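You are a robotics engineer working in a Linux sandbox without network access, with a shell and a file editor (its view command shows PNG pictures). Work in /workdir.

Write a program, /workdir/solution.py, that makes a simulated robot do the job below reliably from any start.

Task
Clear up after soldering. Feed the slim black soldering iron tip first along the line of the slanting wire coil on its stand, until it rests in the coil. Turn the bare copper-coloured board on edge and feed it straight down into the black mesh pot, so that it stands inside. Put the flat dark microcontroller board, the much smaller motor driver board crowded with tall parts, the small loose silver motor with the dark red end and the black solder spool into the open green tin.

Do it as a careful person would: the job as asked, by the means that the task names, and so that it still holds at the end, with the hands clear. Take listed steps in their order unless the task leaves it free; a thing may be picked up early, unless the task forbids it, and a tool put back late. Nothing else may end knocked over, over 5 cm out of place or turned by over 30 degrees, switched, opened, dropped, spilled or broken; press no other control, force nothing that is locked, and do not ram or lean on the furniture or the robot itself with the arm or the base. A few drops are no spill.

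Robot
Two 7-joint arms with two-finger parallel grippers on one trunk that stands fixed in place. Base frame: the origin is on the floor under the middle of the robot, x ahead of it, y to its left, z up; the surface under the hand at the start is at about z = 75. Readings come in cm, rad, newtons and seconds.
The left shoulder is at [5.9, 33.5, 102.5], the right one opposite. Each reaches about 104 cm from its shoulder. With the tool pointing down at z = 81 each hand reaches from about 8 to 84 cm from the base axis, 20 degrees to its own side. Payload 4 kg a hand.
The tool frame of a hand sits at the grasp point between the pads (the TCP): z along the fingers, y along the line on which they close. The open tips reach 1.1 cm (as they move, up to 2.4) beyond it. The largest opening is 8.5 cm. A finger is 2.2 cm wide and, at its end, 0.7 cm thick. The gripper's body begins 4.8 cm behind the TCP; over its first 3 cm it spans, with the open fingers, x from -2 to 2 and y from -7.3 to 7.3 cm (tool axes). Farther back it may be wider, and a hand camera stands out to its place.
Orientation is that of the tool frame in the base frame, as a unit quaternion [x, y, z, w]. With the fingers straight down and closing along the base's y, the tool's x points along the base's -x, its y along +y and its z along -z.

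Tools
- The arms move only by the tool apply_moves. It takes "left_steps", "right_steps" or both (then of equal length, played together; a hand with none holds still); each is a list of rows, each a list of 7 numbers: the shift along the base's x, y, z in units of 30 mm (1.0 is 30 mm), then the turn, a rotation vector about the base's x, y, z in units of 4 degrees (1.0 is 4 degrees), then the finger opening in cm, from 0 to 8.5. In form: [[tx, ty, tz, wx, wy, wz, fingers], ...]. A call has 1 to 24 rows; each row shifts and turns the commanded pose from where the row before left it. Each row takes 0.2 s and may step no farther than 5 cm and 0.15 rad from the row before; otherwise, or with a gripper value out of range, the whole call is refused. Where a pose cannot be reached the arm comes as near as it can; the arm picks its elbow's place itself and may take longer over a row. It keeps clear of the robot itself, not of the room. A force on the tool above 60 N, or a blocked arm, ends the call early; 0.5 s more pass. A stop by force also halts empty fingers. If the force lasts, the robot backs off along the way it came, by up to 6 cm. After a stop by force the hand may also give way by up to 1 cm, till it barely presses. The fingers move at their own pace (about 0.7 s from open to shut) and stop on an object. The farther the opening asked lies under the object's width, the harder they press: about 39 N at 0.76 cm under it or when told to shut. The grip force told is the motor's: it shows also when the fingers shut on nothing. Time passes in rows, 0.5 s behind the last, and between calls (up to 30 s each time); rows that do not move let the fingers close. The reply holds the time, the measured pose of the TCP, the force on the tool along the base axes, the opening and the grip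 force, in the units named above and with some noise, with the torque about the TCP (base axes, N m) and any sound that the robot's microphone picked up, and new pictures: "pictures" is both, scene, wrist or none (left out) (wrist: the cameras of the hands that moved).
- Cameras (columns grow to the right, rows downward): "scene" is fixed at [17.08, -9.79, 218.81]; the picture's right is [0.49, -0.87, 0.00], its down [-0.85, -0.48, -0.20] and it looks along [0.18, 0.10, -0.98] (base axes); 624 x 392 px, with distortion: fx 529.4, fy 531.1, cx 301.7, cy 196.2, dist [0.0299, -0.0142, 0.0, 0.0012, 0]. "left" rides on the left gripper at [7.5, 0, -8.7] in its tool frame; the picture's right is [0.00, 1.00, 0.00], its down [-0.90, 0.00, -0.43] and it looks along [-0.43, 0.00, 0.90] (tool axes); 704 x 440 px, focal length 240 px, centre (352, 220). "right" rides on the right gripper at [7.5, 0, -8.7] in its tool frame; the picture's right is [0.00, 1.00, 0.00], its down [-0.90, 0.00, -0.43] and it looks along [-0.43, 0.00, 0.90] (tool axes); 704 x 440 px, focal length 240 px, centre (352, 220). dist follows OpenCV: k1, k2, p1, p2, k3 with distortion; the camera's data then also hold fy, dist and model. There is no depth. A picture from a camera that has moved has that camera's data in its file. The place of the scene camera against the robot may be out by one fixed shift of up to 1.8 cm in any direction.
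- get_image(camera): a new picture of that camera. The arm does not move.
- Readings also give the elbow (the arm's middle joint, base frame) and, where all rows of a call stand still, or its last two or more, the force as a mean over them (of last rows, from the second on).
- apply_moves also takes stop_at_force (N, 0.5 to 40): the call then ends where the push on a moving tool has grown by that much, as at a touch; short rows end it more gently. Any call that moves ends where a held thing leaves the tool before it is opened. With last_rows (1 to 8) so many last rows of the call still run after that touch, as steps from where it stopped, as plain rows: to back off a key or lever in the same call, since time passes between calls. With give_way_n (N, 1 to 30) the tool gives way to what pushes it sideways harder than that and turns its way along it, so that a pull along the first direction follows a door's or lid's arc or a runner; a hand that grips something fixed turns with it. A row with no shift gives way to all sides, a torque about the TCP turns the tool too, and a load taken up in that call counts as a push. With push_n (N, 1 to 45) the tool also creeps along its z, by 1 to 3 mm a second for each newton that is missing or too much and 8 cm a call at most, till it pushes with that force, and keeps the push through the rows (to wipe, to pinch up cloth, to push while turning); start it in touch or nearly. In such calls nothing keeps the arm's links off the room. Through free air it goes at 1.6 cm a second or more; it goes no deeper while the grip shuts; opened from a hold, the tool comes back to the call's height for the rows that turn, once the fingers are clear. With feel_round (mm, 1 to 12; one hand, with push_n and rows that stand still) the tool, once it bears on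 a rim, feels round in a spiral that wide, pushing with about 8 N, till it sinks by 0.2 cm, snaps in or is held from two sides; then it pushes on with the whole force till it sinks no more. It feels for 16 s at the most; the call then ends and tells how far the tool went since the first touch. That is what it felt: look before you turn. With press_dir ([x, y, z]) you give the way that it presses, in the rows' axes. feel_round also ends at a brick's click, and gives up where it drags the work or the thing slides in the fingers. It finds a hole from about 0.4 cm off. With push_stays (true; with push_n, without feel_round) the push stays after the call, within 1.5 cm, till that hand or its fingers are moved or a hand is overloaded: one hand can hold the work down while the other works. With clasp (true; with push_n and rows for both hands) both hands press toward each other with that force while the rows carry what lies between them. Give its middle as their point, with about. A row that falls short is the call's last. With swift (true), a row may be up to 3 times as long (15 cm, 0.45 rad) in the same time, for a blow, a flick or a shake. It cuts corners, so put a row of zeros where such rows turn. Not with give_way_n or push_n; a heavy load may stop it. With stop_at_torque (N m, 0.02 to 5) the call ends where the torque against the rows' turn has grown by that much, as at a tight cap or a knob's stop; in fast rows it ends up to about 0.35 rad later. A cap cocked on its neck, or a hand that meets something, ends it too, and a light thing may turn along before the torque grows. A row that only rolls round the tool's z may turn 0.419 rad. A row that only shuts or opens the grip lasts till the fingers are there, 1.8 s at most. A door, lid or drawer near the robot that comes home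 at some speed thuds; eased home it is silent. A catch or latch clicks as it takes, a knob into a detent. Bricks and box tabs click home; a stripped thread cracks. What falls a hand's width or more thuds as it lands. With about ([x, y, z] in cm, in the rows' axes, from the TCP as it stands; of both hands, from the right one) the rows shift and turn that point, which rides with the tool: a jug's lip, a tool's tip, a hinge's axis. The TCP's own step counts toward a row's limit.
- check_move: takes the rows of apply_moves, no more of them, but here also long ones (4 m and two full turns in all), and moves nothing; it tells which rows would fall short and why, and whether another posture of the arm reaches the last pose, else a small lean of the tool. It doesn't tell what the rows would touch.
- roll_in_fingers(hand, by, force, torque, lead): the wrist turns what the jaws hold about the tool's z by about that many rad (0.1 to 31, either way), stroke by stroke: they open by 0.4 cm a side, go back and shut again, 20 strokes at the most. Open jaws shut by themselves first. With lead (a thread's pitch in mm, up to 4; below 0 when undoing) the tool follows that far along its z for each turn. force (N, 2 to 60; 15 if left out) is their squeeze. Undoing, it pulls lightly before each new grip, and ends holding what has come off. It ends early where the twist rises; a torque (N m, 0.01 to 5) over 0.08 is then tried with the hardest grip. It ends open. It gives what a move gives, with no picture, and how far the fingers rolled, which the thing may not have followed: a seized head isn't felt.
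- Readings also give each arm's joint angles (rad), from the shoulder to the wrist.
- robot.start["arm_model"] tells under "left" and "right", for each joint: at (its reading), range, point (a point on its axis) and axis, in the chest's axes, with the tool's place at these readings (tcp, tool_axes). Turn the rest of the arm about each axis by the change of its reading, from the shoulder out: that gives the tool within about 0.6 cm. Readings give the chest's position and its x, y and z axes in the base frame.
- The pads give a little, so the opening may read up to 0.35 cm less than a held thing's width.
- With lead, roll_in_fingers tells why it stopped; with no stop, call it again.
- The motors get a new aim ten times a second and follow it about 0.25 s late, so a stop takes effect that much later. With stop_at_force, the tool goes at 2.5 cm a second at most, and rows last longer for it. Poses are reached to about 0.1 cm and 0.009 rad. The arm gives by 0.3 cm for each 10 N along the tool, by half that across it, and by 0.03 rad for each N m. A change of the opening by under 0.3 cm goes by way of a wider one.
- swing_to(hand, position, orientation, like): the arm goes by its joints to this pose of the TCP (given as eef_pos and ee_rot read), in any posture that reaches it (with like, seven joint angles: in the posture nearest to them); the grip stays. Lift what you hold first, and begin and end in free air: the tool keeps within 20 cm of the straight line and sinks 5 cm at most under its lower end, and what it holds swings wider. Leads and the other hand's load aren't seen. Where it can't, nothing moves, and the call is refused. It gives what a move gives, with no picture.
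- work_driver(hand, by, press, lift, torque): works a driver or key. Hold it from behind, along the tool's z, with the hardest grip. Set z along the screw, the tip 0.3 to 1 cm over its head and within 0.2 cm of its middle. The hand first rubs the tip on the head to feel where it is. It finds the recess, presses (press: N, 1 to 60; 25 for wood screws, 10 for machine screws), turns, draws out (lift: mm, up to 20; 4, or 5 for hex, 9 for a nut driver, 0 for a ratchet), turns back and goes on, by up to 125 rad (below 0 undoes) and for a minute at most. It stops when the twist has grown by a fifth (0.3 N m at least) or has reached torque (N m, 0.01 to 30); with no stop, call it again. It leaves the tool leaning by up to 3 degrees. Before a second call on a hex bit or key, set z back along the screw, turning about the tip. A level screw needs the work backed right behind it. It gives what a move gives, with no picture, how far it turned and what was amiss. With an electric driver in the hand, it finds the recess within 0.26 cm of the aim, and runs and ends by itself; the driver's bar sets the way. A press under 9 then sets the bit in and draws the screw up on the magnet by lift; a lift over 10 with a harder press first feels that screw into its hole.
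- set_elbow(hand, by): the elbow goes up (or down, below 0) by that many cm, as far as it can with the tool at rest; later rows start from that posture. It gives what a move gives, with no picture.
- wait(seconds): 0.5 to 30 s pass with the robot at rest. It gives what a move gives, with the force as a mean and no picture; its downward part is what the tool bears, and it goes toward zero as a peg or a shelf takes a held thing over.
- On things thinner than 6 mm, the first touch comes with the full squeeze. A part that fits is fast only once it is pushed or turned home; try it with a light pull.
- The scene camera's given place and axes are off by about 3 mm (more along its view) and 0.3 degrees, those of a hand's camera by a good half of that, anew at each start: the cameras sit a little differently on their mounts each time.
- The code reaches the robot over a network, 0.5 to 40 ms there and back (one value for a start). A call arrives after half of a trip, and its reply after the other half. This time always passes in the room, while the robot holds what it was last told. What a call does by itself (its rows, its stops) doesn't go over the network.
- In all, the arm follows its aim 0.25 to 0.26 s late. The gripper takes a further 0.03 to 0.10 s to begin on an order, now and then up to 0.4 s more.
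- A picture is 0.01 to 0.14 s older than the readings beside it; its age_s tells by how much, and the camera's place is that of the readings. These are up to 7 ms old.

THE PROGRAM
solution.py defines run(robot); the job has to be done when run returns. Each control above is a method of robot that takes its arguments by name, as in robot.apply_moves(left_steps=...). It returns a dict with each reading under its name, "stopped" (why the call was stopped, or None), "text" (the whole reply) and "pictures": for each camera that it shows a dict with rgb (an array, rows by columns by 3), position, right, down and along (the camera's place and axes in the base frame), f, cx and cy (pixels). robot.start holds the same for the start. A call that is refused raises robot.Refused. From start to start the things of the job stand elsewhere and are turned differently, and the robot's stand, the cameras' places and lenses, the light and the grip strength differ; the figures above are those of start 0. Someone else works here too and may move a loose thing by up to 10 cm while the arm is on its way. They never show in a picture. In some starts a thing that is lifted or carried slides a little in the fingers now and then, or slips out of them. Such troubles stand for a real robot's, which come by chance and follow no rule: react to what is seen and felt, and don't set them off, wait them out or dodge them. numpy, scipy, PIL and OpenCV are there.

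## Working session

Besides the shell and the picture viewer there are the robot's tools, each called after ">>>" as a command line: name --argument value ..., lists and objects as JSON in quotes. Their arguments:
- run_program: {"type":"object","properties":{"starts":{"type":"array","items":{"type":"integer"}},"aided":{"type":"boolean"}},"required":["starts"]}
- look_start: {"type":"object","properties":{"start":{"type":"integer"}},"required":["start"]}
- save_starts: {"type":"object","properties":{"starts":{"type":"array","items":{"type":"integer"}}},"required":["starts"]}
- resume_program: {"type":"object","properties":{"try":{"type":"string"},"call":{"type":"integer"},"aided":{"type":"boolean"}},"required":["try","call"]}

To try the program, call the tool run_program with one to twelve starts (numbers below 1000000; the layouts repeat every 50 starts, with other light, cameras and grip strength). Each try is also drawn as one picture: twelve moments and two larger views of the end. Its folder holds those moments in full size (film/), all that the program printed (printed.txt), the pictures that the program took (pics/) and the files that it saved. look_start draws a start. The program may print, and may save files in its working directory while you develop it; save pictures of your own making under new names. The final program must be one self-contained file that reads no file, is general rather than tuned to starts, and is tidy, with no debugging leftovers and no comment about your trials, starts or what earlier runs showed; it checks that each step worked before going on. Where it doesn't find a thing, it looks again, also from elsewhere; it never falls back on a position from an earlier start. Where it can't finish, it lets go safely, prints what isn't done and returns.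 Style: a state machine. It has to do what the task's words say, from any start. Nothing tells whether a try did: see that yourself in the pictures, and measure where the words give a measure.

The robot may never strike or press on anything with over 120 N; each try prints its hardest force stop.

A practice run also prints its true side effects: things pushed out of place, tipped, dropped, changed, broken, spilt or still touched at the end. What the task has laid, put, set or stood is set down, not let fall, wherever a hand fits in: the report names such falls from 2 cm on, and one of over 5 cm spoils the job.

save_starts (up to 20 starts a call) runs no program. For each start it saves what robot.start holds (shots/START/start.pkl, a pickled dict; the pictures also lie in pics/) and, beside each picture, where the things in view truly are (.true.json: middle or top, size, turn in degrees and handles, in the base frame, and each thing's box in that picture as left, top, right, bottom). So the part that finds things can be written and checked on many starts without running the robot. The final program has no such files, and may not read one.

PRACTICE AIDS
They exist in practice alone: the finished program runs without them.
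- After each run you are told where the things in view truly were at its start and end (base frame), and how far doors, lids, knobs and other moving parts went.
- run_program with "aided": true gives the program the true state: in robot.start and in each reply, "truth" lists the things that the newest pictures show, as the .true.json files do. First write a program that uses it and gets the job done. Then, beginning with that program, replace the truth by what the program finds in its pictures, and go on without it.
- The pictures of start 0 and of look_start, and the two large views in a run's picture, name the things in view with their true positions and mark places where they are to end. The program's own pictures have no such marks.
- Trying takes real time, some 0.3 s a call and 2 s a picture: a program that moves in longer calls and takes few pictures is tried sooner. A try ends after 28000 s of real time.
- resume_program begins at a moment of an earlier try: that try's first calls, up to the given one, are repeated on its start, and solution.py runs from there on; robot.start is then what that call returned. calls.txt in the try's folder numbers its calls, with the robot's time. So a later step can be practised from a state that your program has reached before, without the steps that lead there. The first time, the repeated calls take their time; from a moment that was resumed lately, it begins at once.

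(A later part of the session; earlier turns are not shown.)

```bash
cd /workdir; cat src/e_world.py
```

```text
# ---------------------------------------------------------------- what is known, and planning

PARTS = ('controller', 'spool', 'driver', 'motor')          # what goes into the tin, the largest first
HOVER = 10.0                                    # a grasp begins this far back along the fingers
LOW, HIGH = BENCH + 4.0, BENCH + 6.3            # a carried thing's underside over the bench, and over the tin
RELEASE = 0.6                                   # how far the fingers open to let a thing go
BEFORE_COIL = (-2.15, 3.05, 0.0)                # ahead, rise and tilt of the iron, see coil_pose
SEATED = (1.8, -2.4, 3.0)
SLOTS = {'controller': (-4.4, 0.6), 'spool': (5.3, 0.0), 'driver': (1.6, 3.6), 'motor': (1.4, 3.4)}     # on either side of the tin's long axis


def model_of(name):
    return next(model for model in MODELS if model.name == name)


def crowding(room):
    """What it costs to pass something this closely."""
    return np.where(room < 0.1, np.inf, 2.5 * np.maximum(0.0, 1.3 - room) ** 2)


def coil_pose(stand, ahead, rise, tilt, side=0.0, roll=0.0):
    """The iron with its shoulder this far ahead of, above and beside the coil's mouth, and flatter than the coil by `tilt`."""
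    top = turn(COIL_AXIS, roll) @ np.cross(COIL_AXIS, [0, 1, 0])
    R = turn([0, 1, 0], tilt) @ np.column_stack([-COIL_AXIS, np.cross(top, -COIL_AXIS), top])
    return stand @ Pose(COIL_MOUTH + (-ahead, side, rise) - R @ SHOULDER, R)


def leaning_board(pot, azimuth, foot):
    """The board in the pot with its foot this far off the middle, leaning on the wall on that side."""
    reach = np.sqrt(POT_RADIUS ** 2 - 2.5 ** 2)
    lean = np.arcsin((reach - np.clip(foot, -reach, reach)) / 6.6)
    up, across = heading(azimuth) * np.sin(lean) + UP * np.cos(lean), heading(azimuth + 90)
    middle = np.array([*pot.p[:2], POT_FLOOR]) + foot * heading(azimuth) + 3.3 * up
    return Pose(middle, np.column_stack([across, up, np.cross(across, up)]))


def pot_poses(pot, load, azimuth, side):
    """The hand's way with the board: over the pot, down in it, the foot set off the middle, and the top tipped to the wall."""
    upright = pointing_down(azimuth)
    toward = side * upright[:, 1]
    foot = np.array([np.clip(load.pose.p[0], -0.4, 0.4), 0, load.pose.apply(corners(bounds(load.model)))[:, 2].max()])

    def hand(point, offset, z, lean):
        R = turn(np.cross(toward, UP), lean) @ upright
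        return Pose(np.array([*pot.p[:2], z]) + offset * toward - R @ point, R)

    return (hand(foot, 0.2, POT_RIM + 1.5, 0), hand(foot, 0.2, POT_FLOOR + 2.5, 0), hand(foot, 1.0, POT_FLOOR + 0.8, 4.5),
            hand([0, 0, tip_reach(0.8)], 1.75, POT_FLOOR + 6.15, 13.5))


def way_stations(hand, start, goal):
    """Poses by which a way between two others may go."""
    top = max(start.p[2], goal.p[2])
    places = [start.p, goal.p, *((*end.p[:2], top + rise) for end in (start, goal) for rise in (0, 1, 3, 6, 10, 15)),
              *itertools.product((42, 52), hand.sign * np.array([8, 20, 34]), (top, top + 5, top + 11))]
    if hand.load:
        across = heading(bearing(goal.p - start.p) + 90)
        shares = np.linspace(0, 1, min(int(start.gap(goal)[0] / 4), 7) + 2)
        for share, side in itertools.product(shares, (-8, -4, 0, 4, 8)):
            x, y, _ = start.p + share * (goal.p - start.p) + side * across
            places += [(x, y, z) for z in (start.p[2], top + 1, top + 5)]
    return [start.back(6), goal.back(6), *(Pose(place, R) for place in np.unique(places, axis=0) for R in (start.R, goal.R))]


def load_of(match, grasp):
    return Load(match.model, grasp.tool.inverse(), grasp.width)


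class World:
    """Where the things are thought to be, and what the hands can do among them."""

    def __init__(self):
        self.things = {}                        # name -> Match
        self.clutter = np.zeros((0, 3))         # points on everything else that rises from the bench
        self.litter = np.zeros((0, 2))          # and on the outlines of all else that lies on it
        self.free_spots = np.zeros((0, 2))      # bare places on the bench
        self.front = WORK_AREA[0]               # x of the bench's front edge, as near as the things on it tell
        self.fallen = set()                     # names of the things that may have tumbled
        self.failed = []                        # (hand, tool pose) of grasps that came to nothing

    def obstacles(self, without=(), extra=()):
        return Obstacles([m for name, m in self.things.items() if name not in without] + list(extra), self.clutter)

    def failures(self, hand, tool, within):
        return sum(other is hand and tool.resembles(pose, within) for other, pose in self.failed)

    def in_tin(self, point):
        tin = self.things.get('tin')
        return bool(tin) and bool(np.all(abs(tin.pose.local(point)[:2]) < np.array(tin.model.size[:2]) / 2 - 0.5))

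    def floor_at(self, name, point):
        return TIN_FLOOR if name != 'tin' and self.in_tin(point) else BENCH

    def seated_iron(self):
        return Match(model_of('iron'), coil_pose(self.things['stand'].pose, *SEATED), 1.0)

    def unclaimed(self, name):
        """Tells the places that no other small thing takes up."""
        def allowed(xs, ys):
            free = np.ones(xs.shape, bool)
            for other, match in self.things.items():
                if other != name and other in (*PARTS, 'stand') and name in PARTS:
                    free &= np.hypot(xs - match.pose.p[0], ys - match.pose.p[1]) > 0.45 * min(match.model.size[:2]) + 0.8
            return free
        return allowed

    def matches(self, name, evidence, floor, count, within=lambda xs, ys: True):
        """Matches for a thing in each of its resting positions; a tumbled one counts only where the bench was bare."""
        unclaimed = self.unclaimed(name)
        for model in MODELS:
            if model.name == name and (name in self.fallen or not model.tumbled):
                found = evidence.search(model, floor, count, lambda xs, ys: unclaimed(xs, ys) & within(xs, ys))
                yield from (m for m in found if not model.tumbled or np.sum(np.hypot(*(self.litter - m.pose.p[:2]).T) < 2.5) < 40)

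    def candidates(self, name, evidence, count):
        """The likely places of a thing, the likeliest first; clutter and the fringes of the work area are less likely."""
        def odds(match):
            return match.odds * min(1, match.seen / 0.8)

        def doubt(match):
            x, y, _ = match.pose.p
            cluttered = np.sum(np.linalg.norm(self.clutter - match.pose.p, axis=1) < 5) > 40
            return 0.4 * max(ramp(x, 74, 88), ramp(abs(y), 58, 68), cluttered)

        likely = [match for match in self.matches(name, evidence, BENCH, count) if odds(match) > 0.5]
        return sorted(likely, key=lambda match: -odds(match) * (1 - doubt(match)))[:count]

    def spot(self, name, views, around, radius):
        """The best match for a thing within this radius."""
        half = radius + model_of(name).radius + 1.5
        evidence = Evidence(views, (*(around[:2] - half), *(around[:2] + half)), 14 if radius < 5 else 8)
        rough = self.matches(name, evidence, self.floor_at(name, around), 1, lambda xs, ys: np.hypot(xs - around[0], ys - around[1]) < radius)
        found = [evidence.polish(m.model, *m.pose.p[:2], m.pose.yaw, self.floor_at(name, m.pose.p), thorough=True) for m in rough]
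        return max((m for m in found if m.seen > 0.45), key=lambda m: (m.sure and not m.model.tumbled, m.odds), default=None)

    def covered(self, place, views):
        """Whether something lies on this place of the tin's floor."""
        evidence = Evidence(views, (*(place[:2] - 3), *(place[:2] + 3)), 8)
        plane, points = evidence.plane(TIN_FLOOR + 1), place[:2] + circle(0.8)
        return evidence.grid.sample(plane['green'], points).mean() < 0.6 * evidence.grid.sample(plane['seen'], points).mean()

    def update(self, match):
        """Takes a new sighting; tells how far the thing is from where it was thought to be."""
        old = self.things.get(match.model.name)
        if old is None or old.model is not match.model:
            self.things[match.model.name] = match
            return np.inf
        turned = wrap(match.pose.yaw - old.pose.yaw, match.model.period) if match.model.period else 0.0
        pose = standing(*match.pose.p[:2], old.pose.yaw + turned, match.pose.p[2])
        self.things[match.model.name] = replace(match, pose=pose)
        return float(np.linalg.norm(pose.p - old.pose.p) + abs(np.radians(turned)) * max(match.model.size) / 2)

    def map_clutter(self, views, evidence):
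        """Notes what else is on the bench, and where it is bare."""
        cloud = stereo_points(views)
        plane = evidence.plane(BENCH + 0.3)
        rows, cols = np.nonzero(np.hypot(plane['edge'], plane['edge45']) > 0.45)
        litter = np.column_stack([evidence.grid.xs[cols], evidence.grid.ys[rows], np.full(len(rows), BENCH)])
        for match in self.things.values():
            cloud = cloud[solid_distance(match.model, match.pose.local(cloud)) > 2.0]
            litter = litter[solid_distance(match.model, match.pose.local(litter)) > 2.0]
        hull = cv2.convexHull(np.array([m.pose.p[:2] for m in self.things.values()], np.float32))

        def inset(points):
            return np.array([cv2.pointPolygonTest(hull, point, True) for point in points[:, :2].tolist()])

        tree = cKDTree(cloud)
        bodies = connected_components(tree.sparse_distance_matrix(tree, 1.5, output_type='coo_matrix'))[1]
        solid = (tree.query_ball_point(cloud, 3.0, return_length=True) > 20) & (np.bincount(bodies)[bodies] > 120)
        aloft = (cloud[:, 2] > BENCH + 5) & (inset(cloud) < -12)
        propellers = [m.pose.apply(SURFACES[m.model]) for m in evidence.search(model_of('propeller'), count=2) if m.sure]
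        self.clutter = np.vstack([cloud[solid | aloft], *propellers])
        self.litter = litter[:, :2]
        self.front = hull[..., 0].min() - 3
        spots = np.mgrid[36.0:72:2, -30:45:2].reshape(2, -1).T
        bare = cKDTree(self.litter).query_ball_point(spots, 4.5, return_length=True) < 12
        self.free_spots = spots[bare & (inset(spots) > 1.0)]

    def brink(self, x, height=0.0):
        """The rough chance that a thing which slips out at this x, and this far above LOW, goes over the bench's front edge."""
        return np.exp(-np.maximum(x - self.front, 0) / (2 + 0.3 * height))

    def hazard(self, tool, load):
        """What each centimetre of a way counts for: a load should have neither far to fall nor the bench's edge under it."""
        if not load:
            return 1.0
        height = max(lowest_point(tool, load.width, load) - LOW, 0)
        return 1 + 0.5 * height + 40 * self.brink((tool @ load.pose).p[0], height)

    def route(self, hand, goal, other_hand):
        """Waypoints that bring the hand to the goal clear of everything, or None; a best-first search."""
        start, obstacles = hand.pose, Obstacles(self.things.values(), self.clutter, other_hand.body())
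        opening = hand.load.width if hand.load else max(hand.width, hand.aim)
        ends = [(pose, obstacles.room(pose, opening, hand.load) - 0.1) for pose in (start, goal)]
        floor = min(LOW, *(lowest_point(pose, opening, hand.load) for pose in (start, goal))) - 0.4

        def toll(poses):
            """What it costs on top to go through these poses; next to the ends, their own room has to do."""
            worst = 0.0
            for pose in poses:
                room = obstacles.room(pose, opening, hand.load)
                if room < 2.0 and room < min(had + 0.2 * (pose.gap(end) @ np.array([1, 0.15])) for end, had in ends):
                    worst = 80.0 if room > 0.9 else np.inf
                if np.isinf(worst) or lowest_point(pose, opening, hand.load) < floor:
                    return np.inf
            return worst

        nodes = [start, goal, *(pose for pose in way_stations(hand, start, goal) if np.isfinite(hand.strain(pose)))]
        places, axes = np.array([pose.p for pose in nodes]), np.array([pose.R.ravel() for pose in nodes])
        hazards = np.array([self.hazard(pose, hand.load) for pose in nodes])
        efforts = (np.hypot(cdist(places, places), 10 * cdist(axes, axes)) + 3) * (hazards + hazards[:, None]) / 2
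        rest = 1.3 * efforts[1] * (np.arange(len(nodes)) != 1)
        queue, settled, refusals = [(0.0, 0.0, [0], True)], set(), 0
        while queue and refusals < 8:
            _, cost, way, judged = heapq.heappop(queue)
            last = way[-1]
            if last in settled:
                continue
            if not judged:
                if np.isinf(toll([nodes[last]])):
                    settled.add(last)
                elif np.isfinite(extra := toll(hand.between(nodes[way[-2]], nodes[last], 1.2, 5))):
                    heapq.heappush(queue, (cost + extra + rest[last], cost + extra, way, True))
            elif last != 1:
                settled.add(last)
                for k, effort in enumerate(cost + efforts[last]):
                    heapq.heappush(queue, (effort + rest[k], effort, [*way, k], False))
            elif hand.can_follow([nodes[k] for k in way[1:]]):
                return [nodes[k] for k in way[1:]]
            else:
                refusals += 1
        return None

    def look_poses(self, hand, point, distance, azimuth):
        """Poses that put a point in the clear part of the picture, the best first."""
        obstacles, options = self.obstacles(), []
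        asides = (0.45, -0.45) if hand.load else (0,)
        for offset, pitch, extra, aside in itertools.product((0, 25, -25, 50, -50, 90, -90), (0, 15, -15, 30, 45), (0, 5, 12), asides):
            R = pointing_down(azimuth + offset, pitch)
            pose = Pose(point - R @ (CAMERA.p + (distance + extra) * unit([-0.16, aside, 1])), R)
            options.append((abs(offset) / 50 + abs(pitch) / 25 + extra / 6 + hand.strain(pose), pose))
        return (pose for _, pose in by_cost(options)
                if obstacles.room(pose, 8.5, hand.load) > 2.0 and lowest_point(pose, 0.0, hand.load) > HIGH - 0.1)

    @staticmethod
    def lift(obstacles, tool, load, height):
        """The roomier way to raise a thing by this much: straight up or along the fingers."""
        ways = [UP, tool.R[:, 2] / tool.R[2, 2]]
        rooms = [min(obstacles.room(tool.shifted(way * h), load.width, load) for h in np.linspace(1, height, 4)) for way in ways]
        return tool.shifted(ways[int(rooms[1] > rooms[0] + 0.2)] * height)

    def picks(self, hands, match, obstacles):
        """The ways in which these hands can take a thing, as (cost, (hand, grasp)), the best first."""
        def strain(way):
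            hand, grasp = way
            tool = match.pose @ grasp.tool
            return hand.strain(tool) + hand.strain(tool.back(HOVER)) + (0.5 if hand.side == 'right' else 0) + self.failures(hand, tool, 4)

        def tightness(way):
            tool, opening = match.pose @ way[1].tool, way[1].opening
            cost = crowding(obstacles.room(tool.back(HOVER), opening) - 0.7)
            return cost + crowding(min(obstacles.room(tool.back(d), opening) for d in (0, 1.5, 3, 6)))

        ways = by_cost((grasp.cost, (hand, grasp)) for hand in hands for grasp in grasps_of(match.model))
        return cheapest_first(cheapest_first(ways, strain), tightness)

    @staticmethod
    def place_cost(hand, load, place, obstacles):
        """What it takes to lower a load straight down to this place and open the fingers."""
        tool = place @ load.pose.inverse()
        cost = hand.strain(tool) + hand.strain(tool.back(HOVER))
        if np.isinf(cost):
            return cost
        rooms = [obstacles.room(tool.shifted(h * UP), min(load.width + RELEASE, 8.5), load) for h in (0, 2, 4, 6)]
        return cost + 0.1 * crowding(min(rooms))

    def tin_places(self, hand, load, caution=0.4):
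        """The free places in the tin for a load, as (cost, pose), the best first; `caution` is the weight of room."""
        tin, obstacles = self.things['tin'].pose, self.obstacles(without=[load.model.name])
        grid, levels = Grid(-24, -22, 24, 22, 5), np.arange(0, 9, 0.25)
        gaps = obstacles.gaps(tin, grid, levels)
        spots = np.mgrid[-6.4:6.5:0.2, -4.4:4.5:0.2].reshape(2, -1).T
        detours = 0.35 * load.model.radius * np.hypot(*(np.array([spots[:, 0], abs(spots[:, 1])]).T - SLOTS[load.model.name]).T)
        for name in PARTS[:PARTS.index(load.model.name)]:
            if name not in self.things or not self.in_tin(self.things[name].pose.p):
                detours += np.maximum(5 - np.linalg.norm(spots - SLOTS[name], axis=1), 0)
        spots, detours = spots[np.argsort(detours)], np.sort(detours)
        strides = np.array([1, grid.shape[1], grid.shape[0] * grid.shape[1]])
        starts = np.round((spots - grid.origin) * grid.per_cm).astype(int) @ strides[:2]
        bodies = SURFACES[load.model], load.pose.local(finger_points(round(min(load.width + RELEASE, 8.5), 1)))

        def rooms(body, chosen, skip=1):
            cells = np.floor(body * (grid.per_cm, grid.per_cm, 4) + (0.5, 0.5, 0)).astype(int)
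            offsets = np.unique(cells[(cells[:, 2] >= 0) & (cells[:, 2] < len(levels))] @ strides)
            return gaps.ravel()[starts[chosen, None] + offsets[::skip]].min(axis=1)

        for rise in (0, 1.5):                   # on the floor, or else with a finger or an edge over the flat controller
            options = []
            for yaw in range(0, 360, 15 if load.model.round else 45):
                lying = standing(0, 0, yaw, TIN_FLOOR - BENCH + rise)
                thing, fingers = map(lying.apply, bodies)
                open_spots = np.flatnonzero(rooms(np.vstack([thing, fingers]), np.arange(len(spots)), 12) > 0.1)[:600]
                tight = crowding(rooms(thing, open_spots) - 0.1) + 0.5 * crowding(rooms(fingers, open_spots))
                costs = detours[open_spots] + caution * tight + 3 * rise
                options += [(costs[k], tin @ lying.shifted([*spots[open_spots[k]], 0])) for k in np.argsort(costs)[:3]]
            yield from cheapest_first(by_cost(options), lambda place: self.place_cost(hand, load, place, obstacles))

    def bench_places(self, hand, load, near):
        """Bare places on the bench for a load, well away from the other things, the best first."""
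        name = load.model.name
        obstacles = self.obstacles(without=[name], extra=[self.seated_iron()] if name != 'iron' and 'stand' in self.things else [])
        gaps = cKDTree(obstacles.points[obstacles.points[:, 2] < BENCH + 14, :2]).query(self.free_spots)[0]
        gaps = gaps - np.hypot(*load.model.size[:2]) / 2
        ranks = np.linalg.norm(self.free_spots - near[:2], axis=1) / 10 + np.maximum(4 - gaps, 0) + 8 * self.brink(self.free_spots[:, 0])
        for k in np.argsort(ranks):
            if gaps[k] > -1.5:
                places = [standing(*self.free_spots[k], yaw) for yaw in range(0, 360, 30)]
                turns = by_cost((hand.pose.gap(place @ load.pose.inverse())[1] / 180, place) for place in places)
                options = cheapest_first(turns, lambda place: 3 * self.place_cost(hand, load, place, obstacles))
                yield from (place for cost, place in itertools.islice(options, 6) if cost < 3.5)

    def feed_cost(self, hand, load, roll):
        """What it takes to feed the iron into the coil, with the hand rolled about the coil's line."""
        obstacles, stand = self.obstacles(without=['iron', 'stand']), self.things['stand'].pose
        tools = [coil_pose(stand, *key, roll=roll) @ load.pose.inverse()
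                 for key in ((2.6, -2.4, 2), (1.1, -0.4, 9), (-0.9, 1.2, 9), (-2.9, 4.1, 0))]
        room = min(obstacles.room(tool, 2.4, load) for tool in [*tools, tools[0].back(4)])
        return abs(roll) / 25 + crowding(room) + sum(hand.strain(tool) for tool in tools) / 2

    def meetings(self, giver, taker, overlap):
        """Poses in which the giving hand can hold the board out to the other: low and far from the bench's edge first."""
        obstacles, options = self.obstacles(), []
        for spot, z, swing in itertools.product(self.free_spots[::2], BENCH + np.array([6.5, 9, 12, 16]), (0, 20, -20)):
            give, take = hand_over_poses(np.array([*spot, z]), swing, giver.load, overlap)
            strain = giver.strain(give) + giver.strain(give.back(6)) + taker.strain(take) + taker.strain(take.back(7))
            risk = (z - BENCH) / 3 + 15 * self.brink(spot[0], z - LOW) + self.failures(taker, take, 7)
            options.append((risk + strain + abs(swing) / 40 + give.gap(giver.pose)[0] / 30, (give, take)))
        return (give for _, (give, take) in by_cost(options)
                if lowest_point(give, 6.5, giver.load) > BENCH + 1.5
                and min(obstacles.room(give.back(d), 6.5, giver.load) for d in (0, 6)) > 2.5
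                and min(obstacles.room(take.back(d), 2.0) for d in (0, 7)) > 2.5)

    def pot_ways(self, hand):
        """The ways to stand the board in the pot, as (azimuth, side), the best first."""
        obstacles, options = self.obstacles(without=['pot']), []
        for way in itertools.product(range(-120, 151, 15), (1, -1)):
            poses = pot_poses(self.things['pot'].pose, hand.load, *way)
            room = min(obstacles.room(pose, 0.8) for pose in poses)
            options.append((abs(way[0]) / 90 + sum(map(hand.strain, poses)) / 2 + float(crowding(room - 0.5)), way))
        return (way for _, way in by_cost(options))


def hand_over_poses(centre, swing, load, overlap):
    """Both hands' poses with the board between them, its free end raised toward the right."""
    board = load.pose
    end = -np.sign(board.R[:, 1] @ -UP)         # the end that points away from the giving hand's wrist
    toward = turn(UP, swing) @ np.array([0, -np.cos(np.radians(40)), np.sin(np.radians(40))])
    across = unit(np.cross(end * toward, UP))
    R = np.column_stack([across, end * toward, np.cross(across, end * toward)])
    giver = Pose(centre, R) @ board.inverse()
    return giver, taking_pose(giver @ board, end, overlap)


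def taking_pose(board, end, overlap):
    """The pose that takes one end of the board by its faces."""
    z = -end * board.R[:, 1]
    x = board.R[:, 0] * np.sign(board.R[0, 0])
    return Pose(board.apply([0, 0, 0.08]) - z * (3.3 - overlap + tip_reach(0.16)), np.column_stack([x, np.cross(z, x), z]))
```

```bash
cd /workdir; cat src/b2_shapes.py; cat src/z_dev.py
```

```text
# ---------------------------------------------------------------- shapes and grasps

CAMERA = Pose(np.array([7.5, 0.0, -8.7]), turn([0, 1, 0], -25.5) @ turn(UP, 90))     # in its tool frame
TIN_FLOOR = POT_FLOOR = BENCH + 0.4
POT_RIM, POT_RADIUS = BENCH + 9.8, 3.72
SHOULDER = np.array([3.5, 0.0, 0.6])            # where the iron's handle ends, in its frame


def tip_reach(opening):
    """How far the finger tips stand out beyond the TCP."""
    return np.sqrt(5.75 ** 2 - (opening / 2 - 0.55) ** 2) - 3.3


@functools.lru_cache(maxsize=256)
def gripper_boxes(opening):
    """Boxes (x0, y0, z0, x1, y1, z1) round the hand, in the tool frame and mirrored in y."""
    pad, tip = opening / 2, tip_reach(opening)
    levels = np.linspace(tip - 4.8, -6.5, 4)
    widths = np.linspace(pad + 3.1, 6.3 + 0.12 * opening, 4)
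    return np.array([
        (-1.1, pad, tip - 0.7, 1.1, pad + 0.7, tip),
        (-1.1, pad, tip - 3.0, 1.1, pad + 1.3, tip - 0.7),
        (-1.1, pad, tip - 3.7, 1.1, pad + 1.9, tip - 3.0),
        (-1.8, pad, tip - 4.2, 1.8, pad + 2.3, tip - 3.7),
        (-1.9, pad, tip - 4.8, 1.9, pad + 2.7, tip - 4.2),
        *((-2.0, pad * (1 - k / 3), levels[k], 2.0, widths[k], levels[k - 1]) for k in range(1, 4)),
        (-2.0, 0.0, -9.0, 2.0, widths[-1], -6.5),
        (-3.8, 0.0, -14.0, 3.8, 3.8, -7.8),
        (3.8, 0.0, -11.4, 9.8, 1.9, -8.2),
        (-5.6, 0.0, -11.6, -3.8, 1.8, -8.2),
        (3.5, 0.0, -16.5, 8.0, 4.5, -14.0),
        (-4.7, 0.0, -37.0, 4.7, 4.7, -14.0)])


def corners(box):
    return np.array(list(itertools.product(*np.reshape(box, (2, 3)).T)))


def bounds(model):
    x, y, z = model.size
    return np.array([-x / 2, -y / 2, 0, x / 2, y / 2, z])


def box_distance(points, boxes):
    """Distance of each point from the nearest of the boxes."""
    squares = 0
    for axis, values in enumerate(np.ascontiguousarray(points.T)):
        squares = squares + np.maximum(np.maximum(boxes[:, [axis]] - values, values - boxes[:, [axis + 3]]), 0) ** 2
    return np.sqrt(squares.min(axis=0))


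def edge_points(boxes, spacing):
    """Points on the edges of some of the hand's boxes, on both sides."""
    points = np.vstack([segment(a, b, spacing) for box in boxes
                        for a, b in itertools.combinations(corners(box), 2) if np.sum(a != b) == 1])
    return np.vstack([points, points * (1, -1, 1)])


def finger_points(opening):
    """Points on the fingers and the front of the gripper, in the tool frame."""
    return edge_points(gripper_boxes(opening)[:9], 0.4)


def surface(model):
    """Points on a thing's walls and top, in its own frame."""
    x, y, z = np.array(model.size) * (0.5, 0.5, 1)
    if model.name == 'stand':
        across = np.array([np.cross([0, 1, 0], COIL_AXIS), [0, 1, 0]])
        coil = [COIL_SEAT + s * COIL_AXIS + circle(0.85, 0.6) @ across for s in np.linspace(-0.5, COIL_LENGTH, 10)]
        plate = np.vstack([segment((*a, 0.3), (*b, 0.3), 0.5) for a, b in outline(x, y)])
        return np.vstack([plate, *coil])
    if model.name == 'propeller':
        hub = [np.column_stack([circle(1.6, 0.5), np.full(20, h)]) for h in np.arange(15.5, z)]
        return np.vstack([*hub, *(segment((-x, side * y / 2, 22.3), (x, side * y / 2, 22.3), 0.5) for side in (1, -1))])
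    loops = []
    scales = {'tin': (1, 0.965), 'pot': (1,)}.get(model.name, (1, 0.6, 0.2))
    for scale in scales:
        loop = circle(x, 0.5) if model.round else np.vstack([segment(a, b, 0.45) for a, b in outline(x, y)])
        heights = np.arange(z, 0, -0.9) if scale > 0.9 else [z]
        loops += [np.column_stack([loop * scale, np.full(len(loop), h)]) for h in heights]
    return np.vstack(loops)


@dataclass(frozen=True)
class Grasp:
    tool: Pose                                  # in the thing's frame
    width: float
    opening: float
    cost: float
    slack: float = 0.5                          # by how much the width may turn out otherwise


def grasps(azimuths, width, point, lowest, pitches, rolls=(0,), spare=(1.8, 0.9), cost=0.0, slack=0.5):
    """Grasps round a point of a thing that leave the fingers `lowest` above the surface."""
    for azimuth, pitch, roll, extra in itertools.product(azimuths, pitches, rolls, spare):
        R = pointing_down(azimuth, pitch, roll)
        depth = (point[2] - lowest - 1.1 * abs(R[2, 0]) - (width / 2 + extra / 2 + 0.3) * abs(R[2, 1])) / -R[2, 2]
        tool = Pose(np.array(point) + R[:, 2] * (depth - tip_reach(width)), R)
        lean = abs(pitch - pitches[0]) + max(-pitch - 12, 0) + 1.5 * abs(roll)
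        yield Grasp(tool, width, min(width + extra, 8.5), cost + lean / 25 + 0.6 * (spare[0] - extra), slack)


def edge_grasps(azimuths, width, cost=0.0):
    """Grasps of the thin board: the hand leans, so that a corner of each pad bites its edge."""
    for azimuth, pitch in itertools.product(azimuths, (-20, 20)):
        R = pointing_down(azimuth, pitch)
        corner = np.array([-1.1 * np.sign(pitch), 0, tip_reach(width + 0.7)])
        yield Grasp(Pose(-R @ corner, R), width, width + 0.7, cost)


@functools.cache
def grasps_of(model):
    leans, all_round = (0, 12, -12, 24, -24, 34, -34), range(0, 360, 15)
    if model.tumbled and model.round:
        width, spare, slack = {'driver': (3.2, 3.0, 1.5), 'motor': (2.4, 1.8, 0.5), 'spool': (4.4, 2.4, 1.0)}[model.name]
        return [*grasps(all_round, width, (0, 0, 1.2), 0.25, leans, spare=(spare, spare - 0.9), slack=slack)]
    return [*itertools.chain(*{
        'iron': [grasps((0,), 1.2, (-0.9, 0, 0.6), 0.08, (10, 0, 18), spare=(1.6, 0.8))],
        'board': [edge_grasps((90, 270), 5.0), edge_grasps((0, 180), 6.6, cost=1.5)],
        'controller': [grasps((90, 270), 5.6, (0, 0.3, 0.7), 0.12, leans),
                       grasps((0, 180), 6.9, (0, 0, 0.7), 0.12, leans, spare=(1.4, 0.9), cost=2.0)],
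        # From the side it is taken off its middle, where a pad would be caught between two of its stiff wires.
        'driver': [grasps((90, 270), 4.3, (0, 0, 1.3), 0.25, leans),
                   *(grasps((0, 180), 2.3, (x, 0, 1.3), 0.25, leans, (0, 10, -10), cost=0.4) for x in (0.75, -0.75))],
        'motor': [grasps((90, 270), 2.4, (0, 0, 1.2), 0.2, leans, (0, 10, -10, 20, -20))],
        'spool': [grasps(all_round, 4.4, (0, 0, 1.2), 0.25, leans)]}[model.name])]


@dataclass(frozen=True)
class Load:
    """A thing in a hand."""
    model: Model
    pose: Pose                                  # in the tool frame
    width: float


class Obstacles:
    """Points that the hand has to keep away from, each with a margin of its own."""

    def __init__(self, things, clutter, *more):
        points = [match.pose.apply(SURFACES[match.model]) for match in things]
        self.points = np.vstack([*points, *more, clutter])
        self.margins = np.zeros(len(self.points))
        self.margins[len(self.points) - len(clutter):] = np.where(clutter[:, 2] > BENCH + 12, 2.0, 0.0)

    def room(self, tool, opening, load=None):
        """Free room round the hand and what it holds, up to 3 cm."""
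        q = tool.local(self.points)
        near = (abs(q[:, 0] - 1) < 14) & (abs(q[:, 1]) < 11) & (abs(q[:, 2] + 15) < 27)
        q, margins = q[near], self.margins[near]
        distance = box_distance(np.column_stack([q[:, 0], abs(q[:, 1]), q[:, 2]]), gripper_boxes(round(opening, 1)))
        if load:
            distance = np.minimum(distance, solid_distance(load.model, load.pose.local(q)))
        return float(np.min(distance - margins, initial=3.0))

    def gaps(self, frame, grid, levels):
        """For each level and each cell of a grid in this frame, the distance to all that comes up so far."""
        q = frame.local(self.points)
        cells = np.round((q[:, 1::-1] - grid.origin[::-1]) * grid.per_cm).astype(int)
        inside = np.all((cells >= 0) & (cells < grid.shape), axis=1) & (q[:, 2] < levels[-1] + 4)
        tops = np.full(grid.shape, -9.0, np.float32)
        np.maximum.at(tops, tuple(cells[inside].T), q[inside, 2])
        tops = cv2.morphologyEx(tops, cv2.MORPH_CLOSE, np.ones((int(1.5 * grid.per_cm) | 1,) * 2, np.uint8))
        return np.array([cv2.distanceTransform(np.uint8(tops < z), cv2.DIST_L2, 5) for z in levels]) / grid.per_cm


def solid_distance(model, points):
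    """Distance from a thing of points given in its frame."""
    if model.round:
        points = np.column_stack([np.hypot(*points[:, :2].T), np.zeros(len(points)), points[:, 2]])
    return box_distance(points, bounds(model)[None])


def lowest_point(tool, opening, load=None):
    boxes = gripper_boxes(round(opening, 1))
    up = tool.R[2] * (1, -np.sign(tool.R[2, 1]), 1)
    low = tool.p[2] + np.minimum(boxes[:, :3] * up, boxes[:, 3:] * up).sum(axis=1).min()
    return min(low, (tool @ load.pose).apply(corners(bounds(load.model)))[:, 2].min()) if load else low


SURFACES = {model: surface(model) for model in MODELS}



# ---- development tracing
import pickle, time, traceback, functools
TR={'tin':'battery tin','board':'copper perfboard','pot':'pen pot','stand':'iron stand','iron':'cordless soldering iron','controller':'microcontroller board','driver':'motor driver board','motor':'small brushed motor','spool':'solder spool'}
RESUME=None; LIMIT=650
def pm(m): return m and (MODELS.index(m.model),m.pose.p,m.pose.R)
def snapshot(j):
    return dict(things={k:pm(m) for k,m in j.world.things.items()},clutter=j.world.clutter,spots=j.world.free_spots,front=j.world.front,done=set(j.done),litter=j.world.litter,fallen=set(j.world.fallen),roll=j.roll,lost=pm(j.lost),step=j.step,subject=j.subject,hand=j.hand.side,
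      hands={h.side:dict(mount=(h.mount.p,h.mount.R),colour=h.bench_colour,aim=h.aim,load=h.load and (*pm(h.load),h.load.width)) for h in j.hands})
def restore(j,s):
    j.world.things={k:Match(MODELS[v[0]],Pose(v[1],v[2]),1.0) for k,v in s['things'].items()}; j.world.clutter=s['clutter'].astype(float); j.world.free_spots=s['spots']; j.world.front=s.get('front',s['things']['stand'][1][0]-21.2 if 'stand' in s['things'] else 28)
    j.world.litter=s.get('litter',j.world.litter); j.world.fallen=s.get('fallen',set()); j.roll=s.get('roll',0); l=s.get('lost'); j.lost=l and Match(MODELS[l[0]],Pose(l[1],l[2]),0); j.done=s['done']; j.step=s['step']; j.subject=s['subject']; j.hand=getattr(j,s['hand'])
    for h in j.hands:
        d=s['hands'][h.side]; h.mount=Pose(*d['mount']); h.bench_colour=d['colour']; h.aim=d['aim']; l=d['load']; h.load=l and Load(MODELS[l[0]],Pose(l[1],l[2]),l[3])
class Spy:
    def __init__(s,robot):
        s.r=robot; s.start=robot.start; s.Refused=robot.Refused; s.log=[]; s.snaps={}; s.held={}; s.q={}; s.qs=[]; s.n=RESUME[0] if RESUME else 0; s.files=0; s.truth={}; s.last=robot.start; s.state=''; s.job=None; s.note(robot.start); s.t0=time.process_time()
    def note(s,rep):
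        for x in rep.get('truth') or []:
            k=x['name']+('_top' if 'top' in x else ''); o=s.truth.get(k)
            if o and k in TR.values() and 'centre' in x and np.linalg.norm(np.subtract(o['centre'],x['centre']))>0.25 and x['centre'][2]<82 and not any(h.load and TR[h.load.model.name]==k for h in s.job.hands): print('   TRUTH',k,o['centre'],'->',x['centre'],x['yaw'],x.get('tilt'))
            s.truth[k]=x
        if 'clock' in rep: s.last=rep
        if s.n>LIMIT+(RESUME[0] if RESUME else 0): raise RuntimeError('call limit')
        for h in ('left','right'):
            q=rep.get(h+'_joint angles')
            if q is not None: s.qs.append((s.n,h,q,rep[h+'_eef_pos'],rep[h+'_ee_rot']))
            if q is not None and (q[5]<-0.3)!=s.q.get(h+'w',False): s.q[h+'w']=q[5]<-0.3; print(f'   [{s.n}] WRIST',h,np.round(q,1))
            if q is not None and abs(q[0])>1.7 and abs(abs(q[0])-s.q.get(h,0))>0.35: s.q[h]=abs(q[0]); print(f'   [{s.n}] Q',h,np.round(q,1),rep[h+'_eef_pos'])
        for h in s.job.hands if s.job and 'left_eef_pos' in rep else ():
            t=h.load and [x for x in rep.get('truth') or [] if x['name']==TR[h.load.model.name] and 'centre' in x]
            if not h.load: s.held.pop(h.side,None)
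            if t:
                tool=Pose(np.array(rep[h.side+'_eef_pos']),Rotation.from_quat(rep[h.side+'_ee_rot']).as_matrix()); P=tool@h.load.pose; t=t[0]
                d=(t['centre']-P.apply([0,0,h.load.model.size[2]/2]))@tool.R
                a=t.get('tilt',0)-np.degrees(np.arccos(min(1,abs(P.R[2,0 if h.load.model.name=='iron' else 2])))); a=a if t.get('tilt',0)<=90 else 0
                o=s.held.get(h.side)
                if o is None or np.linalg.norm(o[0]-d)>0.22 or abs(o[1]-a)>3: print(f'   [{s.n}] HELD {h.load.model.name} off',d.round(2),round(a,1),'w',rep[h.side+'_grip_width'],'z',round(P.p[2],1)); s.held[h.side]=d,a
        return rep
    def apply_moves(s,**k):
        s.n+=1; rep=s.note(s.r.apply_moves(**k)); h='left' if 'left_steps' in k else 'right'
        if rep['stopped']: print(f"   [{s.n}] {rep['clock']} {h} {rep['stopped'][:60]} p{rep[h+'_eef_pos']} F{rep[h+'_contact_force']} w{rep[h+'_grip_width']}")
        for w in ('thud','click','crack','sound','heard'):
            if w in rep['text']: i=rep['text'].index(w); print('   SOUND',rep['text'][max(0,i-30):i+60].replace('\n',' ')); break
        return rep
    def swing_to(s,**k):
        s.n+=1; rep=s.note(s.r.swing_to(**k)); print(f'   [{s.n}] SWING',rep['text'][:100],rep[k['hand']+'_joint angles']); return rep
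    def check_move(s,**k):
        s.n+=1; rep=s.r.check_move(**k)
        if 'short' in rep['text']: print(f'   [{s.n}] check',rep['text'][:170])
        return rep
    def get_image(s,camera):
        s.n+=1; rep=s.note(s.r.get_image(camera=camera)); pic=dict(rep['pictures'][camera]); pic['png']=cv2.imencode('.png',pic.pop('rgb'))[1]
        h=s.job.left if camera=='left' else s.job.right
        s.log.append(dict(tag=s.state,n=s.n,cam=camera,pic=pic,truth=dict(s.truth),width=h.width,tool=(h.pose.p,h.pose.R),mount=(h.mount.p,h.mount.R),colour=h.bench_colour,subject=s.job.subject,
            load=h.load and (MODELS.index(h.load.model),h.load.pose.p,h.load.pose.R,h.load.width),things={k:(MODELS.index(m.model),m.pose.p,m.pose.R) for k,m in s.job.world.things.items()}))
        if len(s.log)>=25: s.flush()
        return rep
    def flush(s):
        pickle.dump(s.log,open(f'log{s.files:02d}.pkl','wb')); s.files+=1; s.log=[]
def trace(spy):
    def state(n):
        f=getattr(Job,n)
        def g(self):
            spy.snaps[spy.n]=(n,snapshot(self)); spy.state=n; print(f'[{spy.n}] {n} {self.step}/{self.subject} t={spy.last["clock"]} cpu={time.process_time()-spy.t0:.0f}'); return f(self)
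        setattr(Job,n,g)
    for n in 'survey move_aside take_iron aim_iron feed_iron leave_iron take_board hand_over feed_board check_board take_part place_part check_part recover find_lost review finish'.split(): state(n)
    def show(m):
        if m is None: return 'None'
        t=spy.truth.get(TR[m.model.name]); e=''
        if t and spy.start.get('truth'): e=f" err {(m.pose.p[:2]-t['centre'][:2]).round(2)} {wrap(m.pose.yaw-t['yaw']-90*(m.model.name=='iron'),m.model.period or 1):.1f}"
        return f'{m.model.name}#{MODELS.index(m.model)} {m.score:.2f} seen {m.seen:.2f} {m.pose.p.round(2)} {m.pose.yaw:.0f}{e}'
    def after(cls,n,say):
        f=getattr(cls,n)
        def g(*a,**k):
            r=f(*a,**k); say(r,*a); return r
        setattr(cls,n,g)
    after(World,'spot',lambda r,w,name,views,around,radius: print(f'   [{spy.n}] spot r{radius} v{len(views)}',show(r)))
    def mapped(r,w,*a):
        for m in w.things.values(): print('   survey',show(m))
        pickle.dump((w.clutter,w.free_spots),open('clutter.pkl','wb')); print('   clutter',len(w.clutter),'spots',len(w.free_spots))
    after(World,'map_clutter',mapped)
    after(Job,'calibrate',lambda r,j,h,p: print('   mount',h.side,h.mount.p.round(2),np.degrees(Rotation.from_matrix(h.mount.R).as_rotvec()).round(2)))
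    after(Sight,'shift',lambda r,s,m,p: print(f'   [{spy.n}] shift',{3:'coil',4:'handle'}[len(m)],r[0][:2].round(2),round(r[1],2)))
    after(Job,'board_lean',lambda r,j: print(f'   [{spy.n}] lean',r))
    after(World,'covered',lambda r,*a: print(f'   [{spy.n}] covered',r))
    after(Job,'in_place',lambda r,j,n,v: print(f'   [{spy.n}] in_place',n,r))
    after(Hand,'fingers',lambda r,h,o: print(f"   [{spy.n}] fingers {h.side} {o:.2f} w{h.width} g{spy.last[h.side+'_grip_force']} F{spy.last[h.side+'_contact_force']} p{h.pose.p} z{h.pose.R[:,2].round(2)} az{h.azimuth(h.pose):.0f}"))
import builtins
def run(robot):
    global print
    print=functools.partial(builtins.print,file=open('log.txt','w'),flush=True)
    spy=Spy(robot); trace(spy); job=spy.job=Job(spy)
    try:
        if RESUME:
            restore(job,pickle.loads(RESUME[2])); job.run(getattr(job,RESUME[1]))
        else: job.run()
    except Exception: builtins.print(traceback.format_exc()[-600:]); print(traceback.format_exc())
    spy.flush(); pickle.dump(spy.snaps,open("snaps.pkl","wb")); pickle.dump(spy.qs,open("qs.pkl","wb"))
    for k in TR.values():
        t=spy.truth.get(k)
        if t and k in (TR['iron'],TR['board']): print('END',k,t['centre'],t['yaw'],t.get('tilt'))
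    builtins.print('setbacks',{k:v for k,v in job.setbacks.items() if v},'done',len(job.done),'cpu',round(time.process_time()))
```

```bash
cd /workdir; sed -n 300,330p src/f_job.py; cat tools/show.sh tools/setb.sh; cat tools/ed.py; tools/setb.sh 040 4 | cut -c1-200 | head -60
```

```text
        held = tool @ grasp.tool.inverse()
        offset = match.pose.p - held.p
        held = standing(*(held.p + offset - tool.R[:, 1] * (offset @ tool.R[:, 1]))[:2], held.yaw, match.pose.p[2])
        hand.load = Load(match.model, tool.inverse() @ held, hand.width)
        del self.world.things[name]
        height = (HIGH if self.world.in_tin(match.pose.p) else LOW) - BENCH
        hand.glide(self.world.lift(self.world.obstacles(), tool, hand.load, height), step=1.0)

    def set_down(self, hand, place):
        """Lowers the load onto a place from above it, lets go and draws back; tells whether the way down was free."""
        load = hand.load
        tool = place @ load.pose.inverse()
        above = tool.shifted((hand.pose.p[2] - tool.p[2]) * UP)
        hand.settle(above)
        if not hand.creep(tool.shifted(1.0 * UP), step=0.5, guard=2.5):
            hand.creep(tool.shifted((BENCH - 0.6 - place.p[2]) * UP), step=0.15, guard=2.0)
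        if hand.pose.p[2] > tool.p[2] + 1.5:
            hand.glide(above)
            return False
        hand.let_go(RELEASE)
        self.world.things[load.model.name] = Match(load.model, place, 1.0)
        self.withdraw(hand, HOVER)
        return True

    def withdraw(self, hand, distance):
        """Takes the hand out from among the things, along the fingers or straight up."""
        obstacles, tool = self.world.obstacles(), hand.pose
        ways = [-tool.R[:, 2], UP]
        rooms = [sum(min(obstacles.room(tool.shifted(way * d), hand.width, hand.load), 1) for d in np.linspace(0.5, distance, 10))
                 - 5 * np.isinf(hand.strain(tool.shifted(way * distance))) for way in ways]
        hand.glide(tool.shifted(ways[int(rooms[1] > rooms[0] + 0.3)] * distance), step=1.5)
#!/bin/bash
# condensed log: drops repeated check lines
awk '/check (left|right) hand would/{c++; if(c<=1) print substr($0,1,150); next} {if(c>1) print "      (+" c-1 " checks)"; c=0; print substr($0,1,170)}' $(ls runs/$1/log.txt 2>/dev/null || echo runs/$1/printed.txt) | sed -e 's/stopped in row [0-9]* ([a-z]* hand): the force on the tool changed */STOP /'
#!/bin/bash
# setbacks and oddities of a batch
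for d in runs/$1_*; do echo "== $d"; grep -B${2:-4} -A1 -E "^(controller|spool|driver|motor|iron|board|survey):" $d/log.txt | grep -v "check " | cut -c1-140 | sed -e 's/stopped in row [0-9]* ([a-z]* hand): the force on the tool change[d ]*/STOP /'; grep -E "WRIST|lean|covered" $d/log.txt | cut -c1-60 | tr '\n' ';' | tr -s ' '; echo; done

def sub(path, old, new):
    path='/workdir/src/'+path
    s=open(path).read(); assert s.count(old)==1, (path, old[:60], s.count(old)); open(path,'w').write(s.replace(old,new))
def between(path, a, b, new):
    path='/workdir/src/'+path
    s=open(path).read(); assert s.count(a)==1,(path,a,s.count(a)); i=s.index(a); j=s.index(b,i+1) if b else len(s); open(path,'w').write(s[:i]+new+s[j:])
== runs/040_start110
 [217] lean 17.48627906976914;
== runs/040_start111
   [309] HELD driver off [ 0.1   0.36 -0.12] 1.0 w 1.96 z 79.0
   [313] 496.6 right STOP p[62.01, -19.2, 77.83] F[-0.1, -0.2, 0.3] w1.96
   [314] fingers right 2.56 w2.51 g0.0 F[0.2, -0.4, -0.5] p[ 62.   -19.2   77.83] z[ 0.    0.21 -0.98] az-90
   [318] spot r2.5 v1 driver#6 0.81 seen 0.97 [ 61.74 -18.13  75.  ] -76 err [0.04 0.07] -2.2
driver: no grasp has room
[318] recover driver/driver t=501.8 cpu=141
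 [216] lean 15.423421385287961; [296] covered True; [348] covered True;
== runs/040_start112
   TRUTH copper perfboard [54.9, -30.1, 75.1] -> [54.4, -30.4, 75.1] 21.0 0
   [153] 223.9 left stopped in row 3 (left hand): the held thing left the tool;  p[55.23, -30.35, 77.66] F[-0.5, -0.6, 1.7] w3.75
   [153] fingers left 3.70 w3.75 g0.4 F[-0.5, -0.6, 1.7] p[ 55.23 -30.35  77.66] z[ 0.13 -0.32 -0.94] az-68
   [154] fingers left 5.70 w5.72 g0.1 F[0.0, -0.7, -0.1] p[ 55.23 -30.35  77.66] z[ 0.13 -0.32 -0.94] az-68
board: the fingers missed the board
[154] recover board/board t=225.4 cpu=92
--
   [169] HELD board off [0.02 0.06 0.03] -0.2 w 4.96 z 78.8
[169] hand_over board/board t=241.8 cpu=92
   [171] HELD board off [-3.85  2.54  5.2 ] -35.2 w 3.76 z 81.1
   [171] 247.2 left stopped in row 17 (left hand): the held thing left the tool; p[46.23, -23.16, 83.27] F[-0.3, 1.7, -1.0] w3.76
board: the board left the fingers
[171] recover board/board t=247.2 cpu=94
--
   [320] HELD driver off [0.03 0.04 0.02] 0.0 w 4.25 z 79.0
[320] place_part driver/driver t=453.0 cpu=113
   [322] HELD driver off [-0.42  0.14  0.72] 8.8 w 3.05 z 79.8
   [322] 456.6 left stopped in row 6 (left hand): the held thing left the tool;  p[57.39, 7.88, 82.23] F[0.3, -0.2, -0.1] w3.05
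driver: the driver left the fingers
[322] recover driver/driver t=456.6 cpu=115
--
   [374] spot r2.5 v1 driver#11 0.44 seen 0.97 [ 57.23 -10.84  75.  ] 15 err [ 26.33 -66.64] 0.4
   [381] fingers left 0.90 w2.99 g38.6 F[-0.4, -1.0, 0.8] p[ 57.28 -10.54  77.7 ] z[-0.   -0.21 -0.98] az-91
   [382] HELD driver off [-81.16  27.24  63.43] -0.0 w 2.99 z 79.0
[382] place_part driver/driver t=558.3 cpu=147
driver: no clear way for the left hand
[382] recover driver/driver t=558.3 cpu=152
driver: no clear way for the left hand
[382] recover driver/driver t=558.3 cpu=161
driver: no clear way for the left hand
[382] recover driver/driver t=558.3 cpu=170
driver: no clear way for the left hand
[382] recover driver/driver t=558.3 cpu=181
driver: no clear way for the left hand
[382] recover driver/driver t=558.3 cpu=192
driver: no clear way for the left hand
[382] recover driver/driver t=558.3 cpu=203
driver: no clear way for the left hand
[382] recover driver/driver t=558.3 cpu=215
driver: no clear way for the left hand
[382] recover driver/driver t=558.3 cpu=227
driver: no clear way for the left hand
[382] recover driver/driver t=558.3 cpu=237
driver: no clear way for the left hand
[382] recover driver/driver t=558.3 cpu=248
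driver: no clear way for the left hand
[382] recover driver/driver t=558.3 cpu=258
driver: no clear way for the left hand
[382] finish driver/driver t=558.3 cpu=269
```

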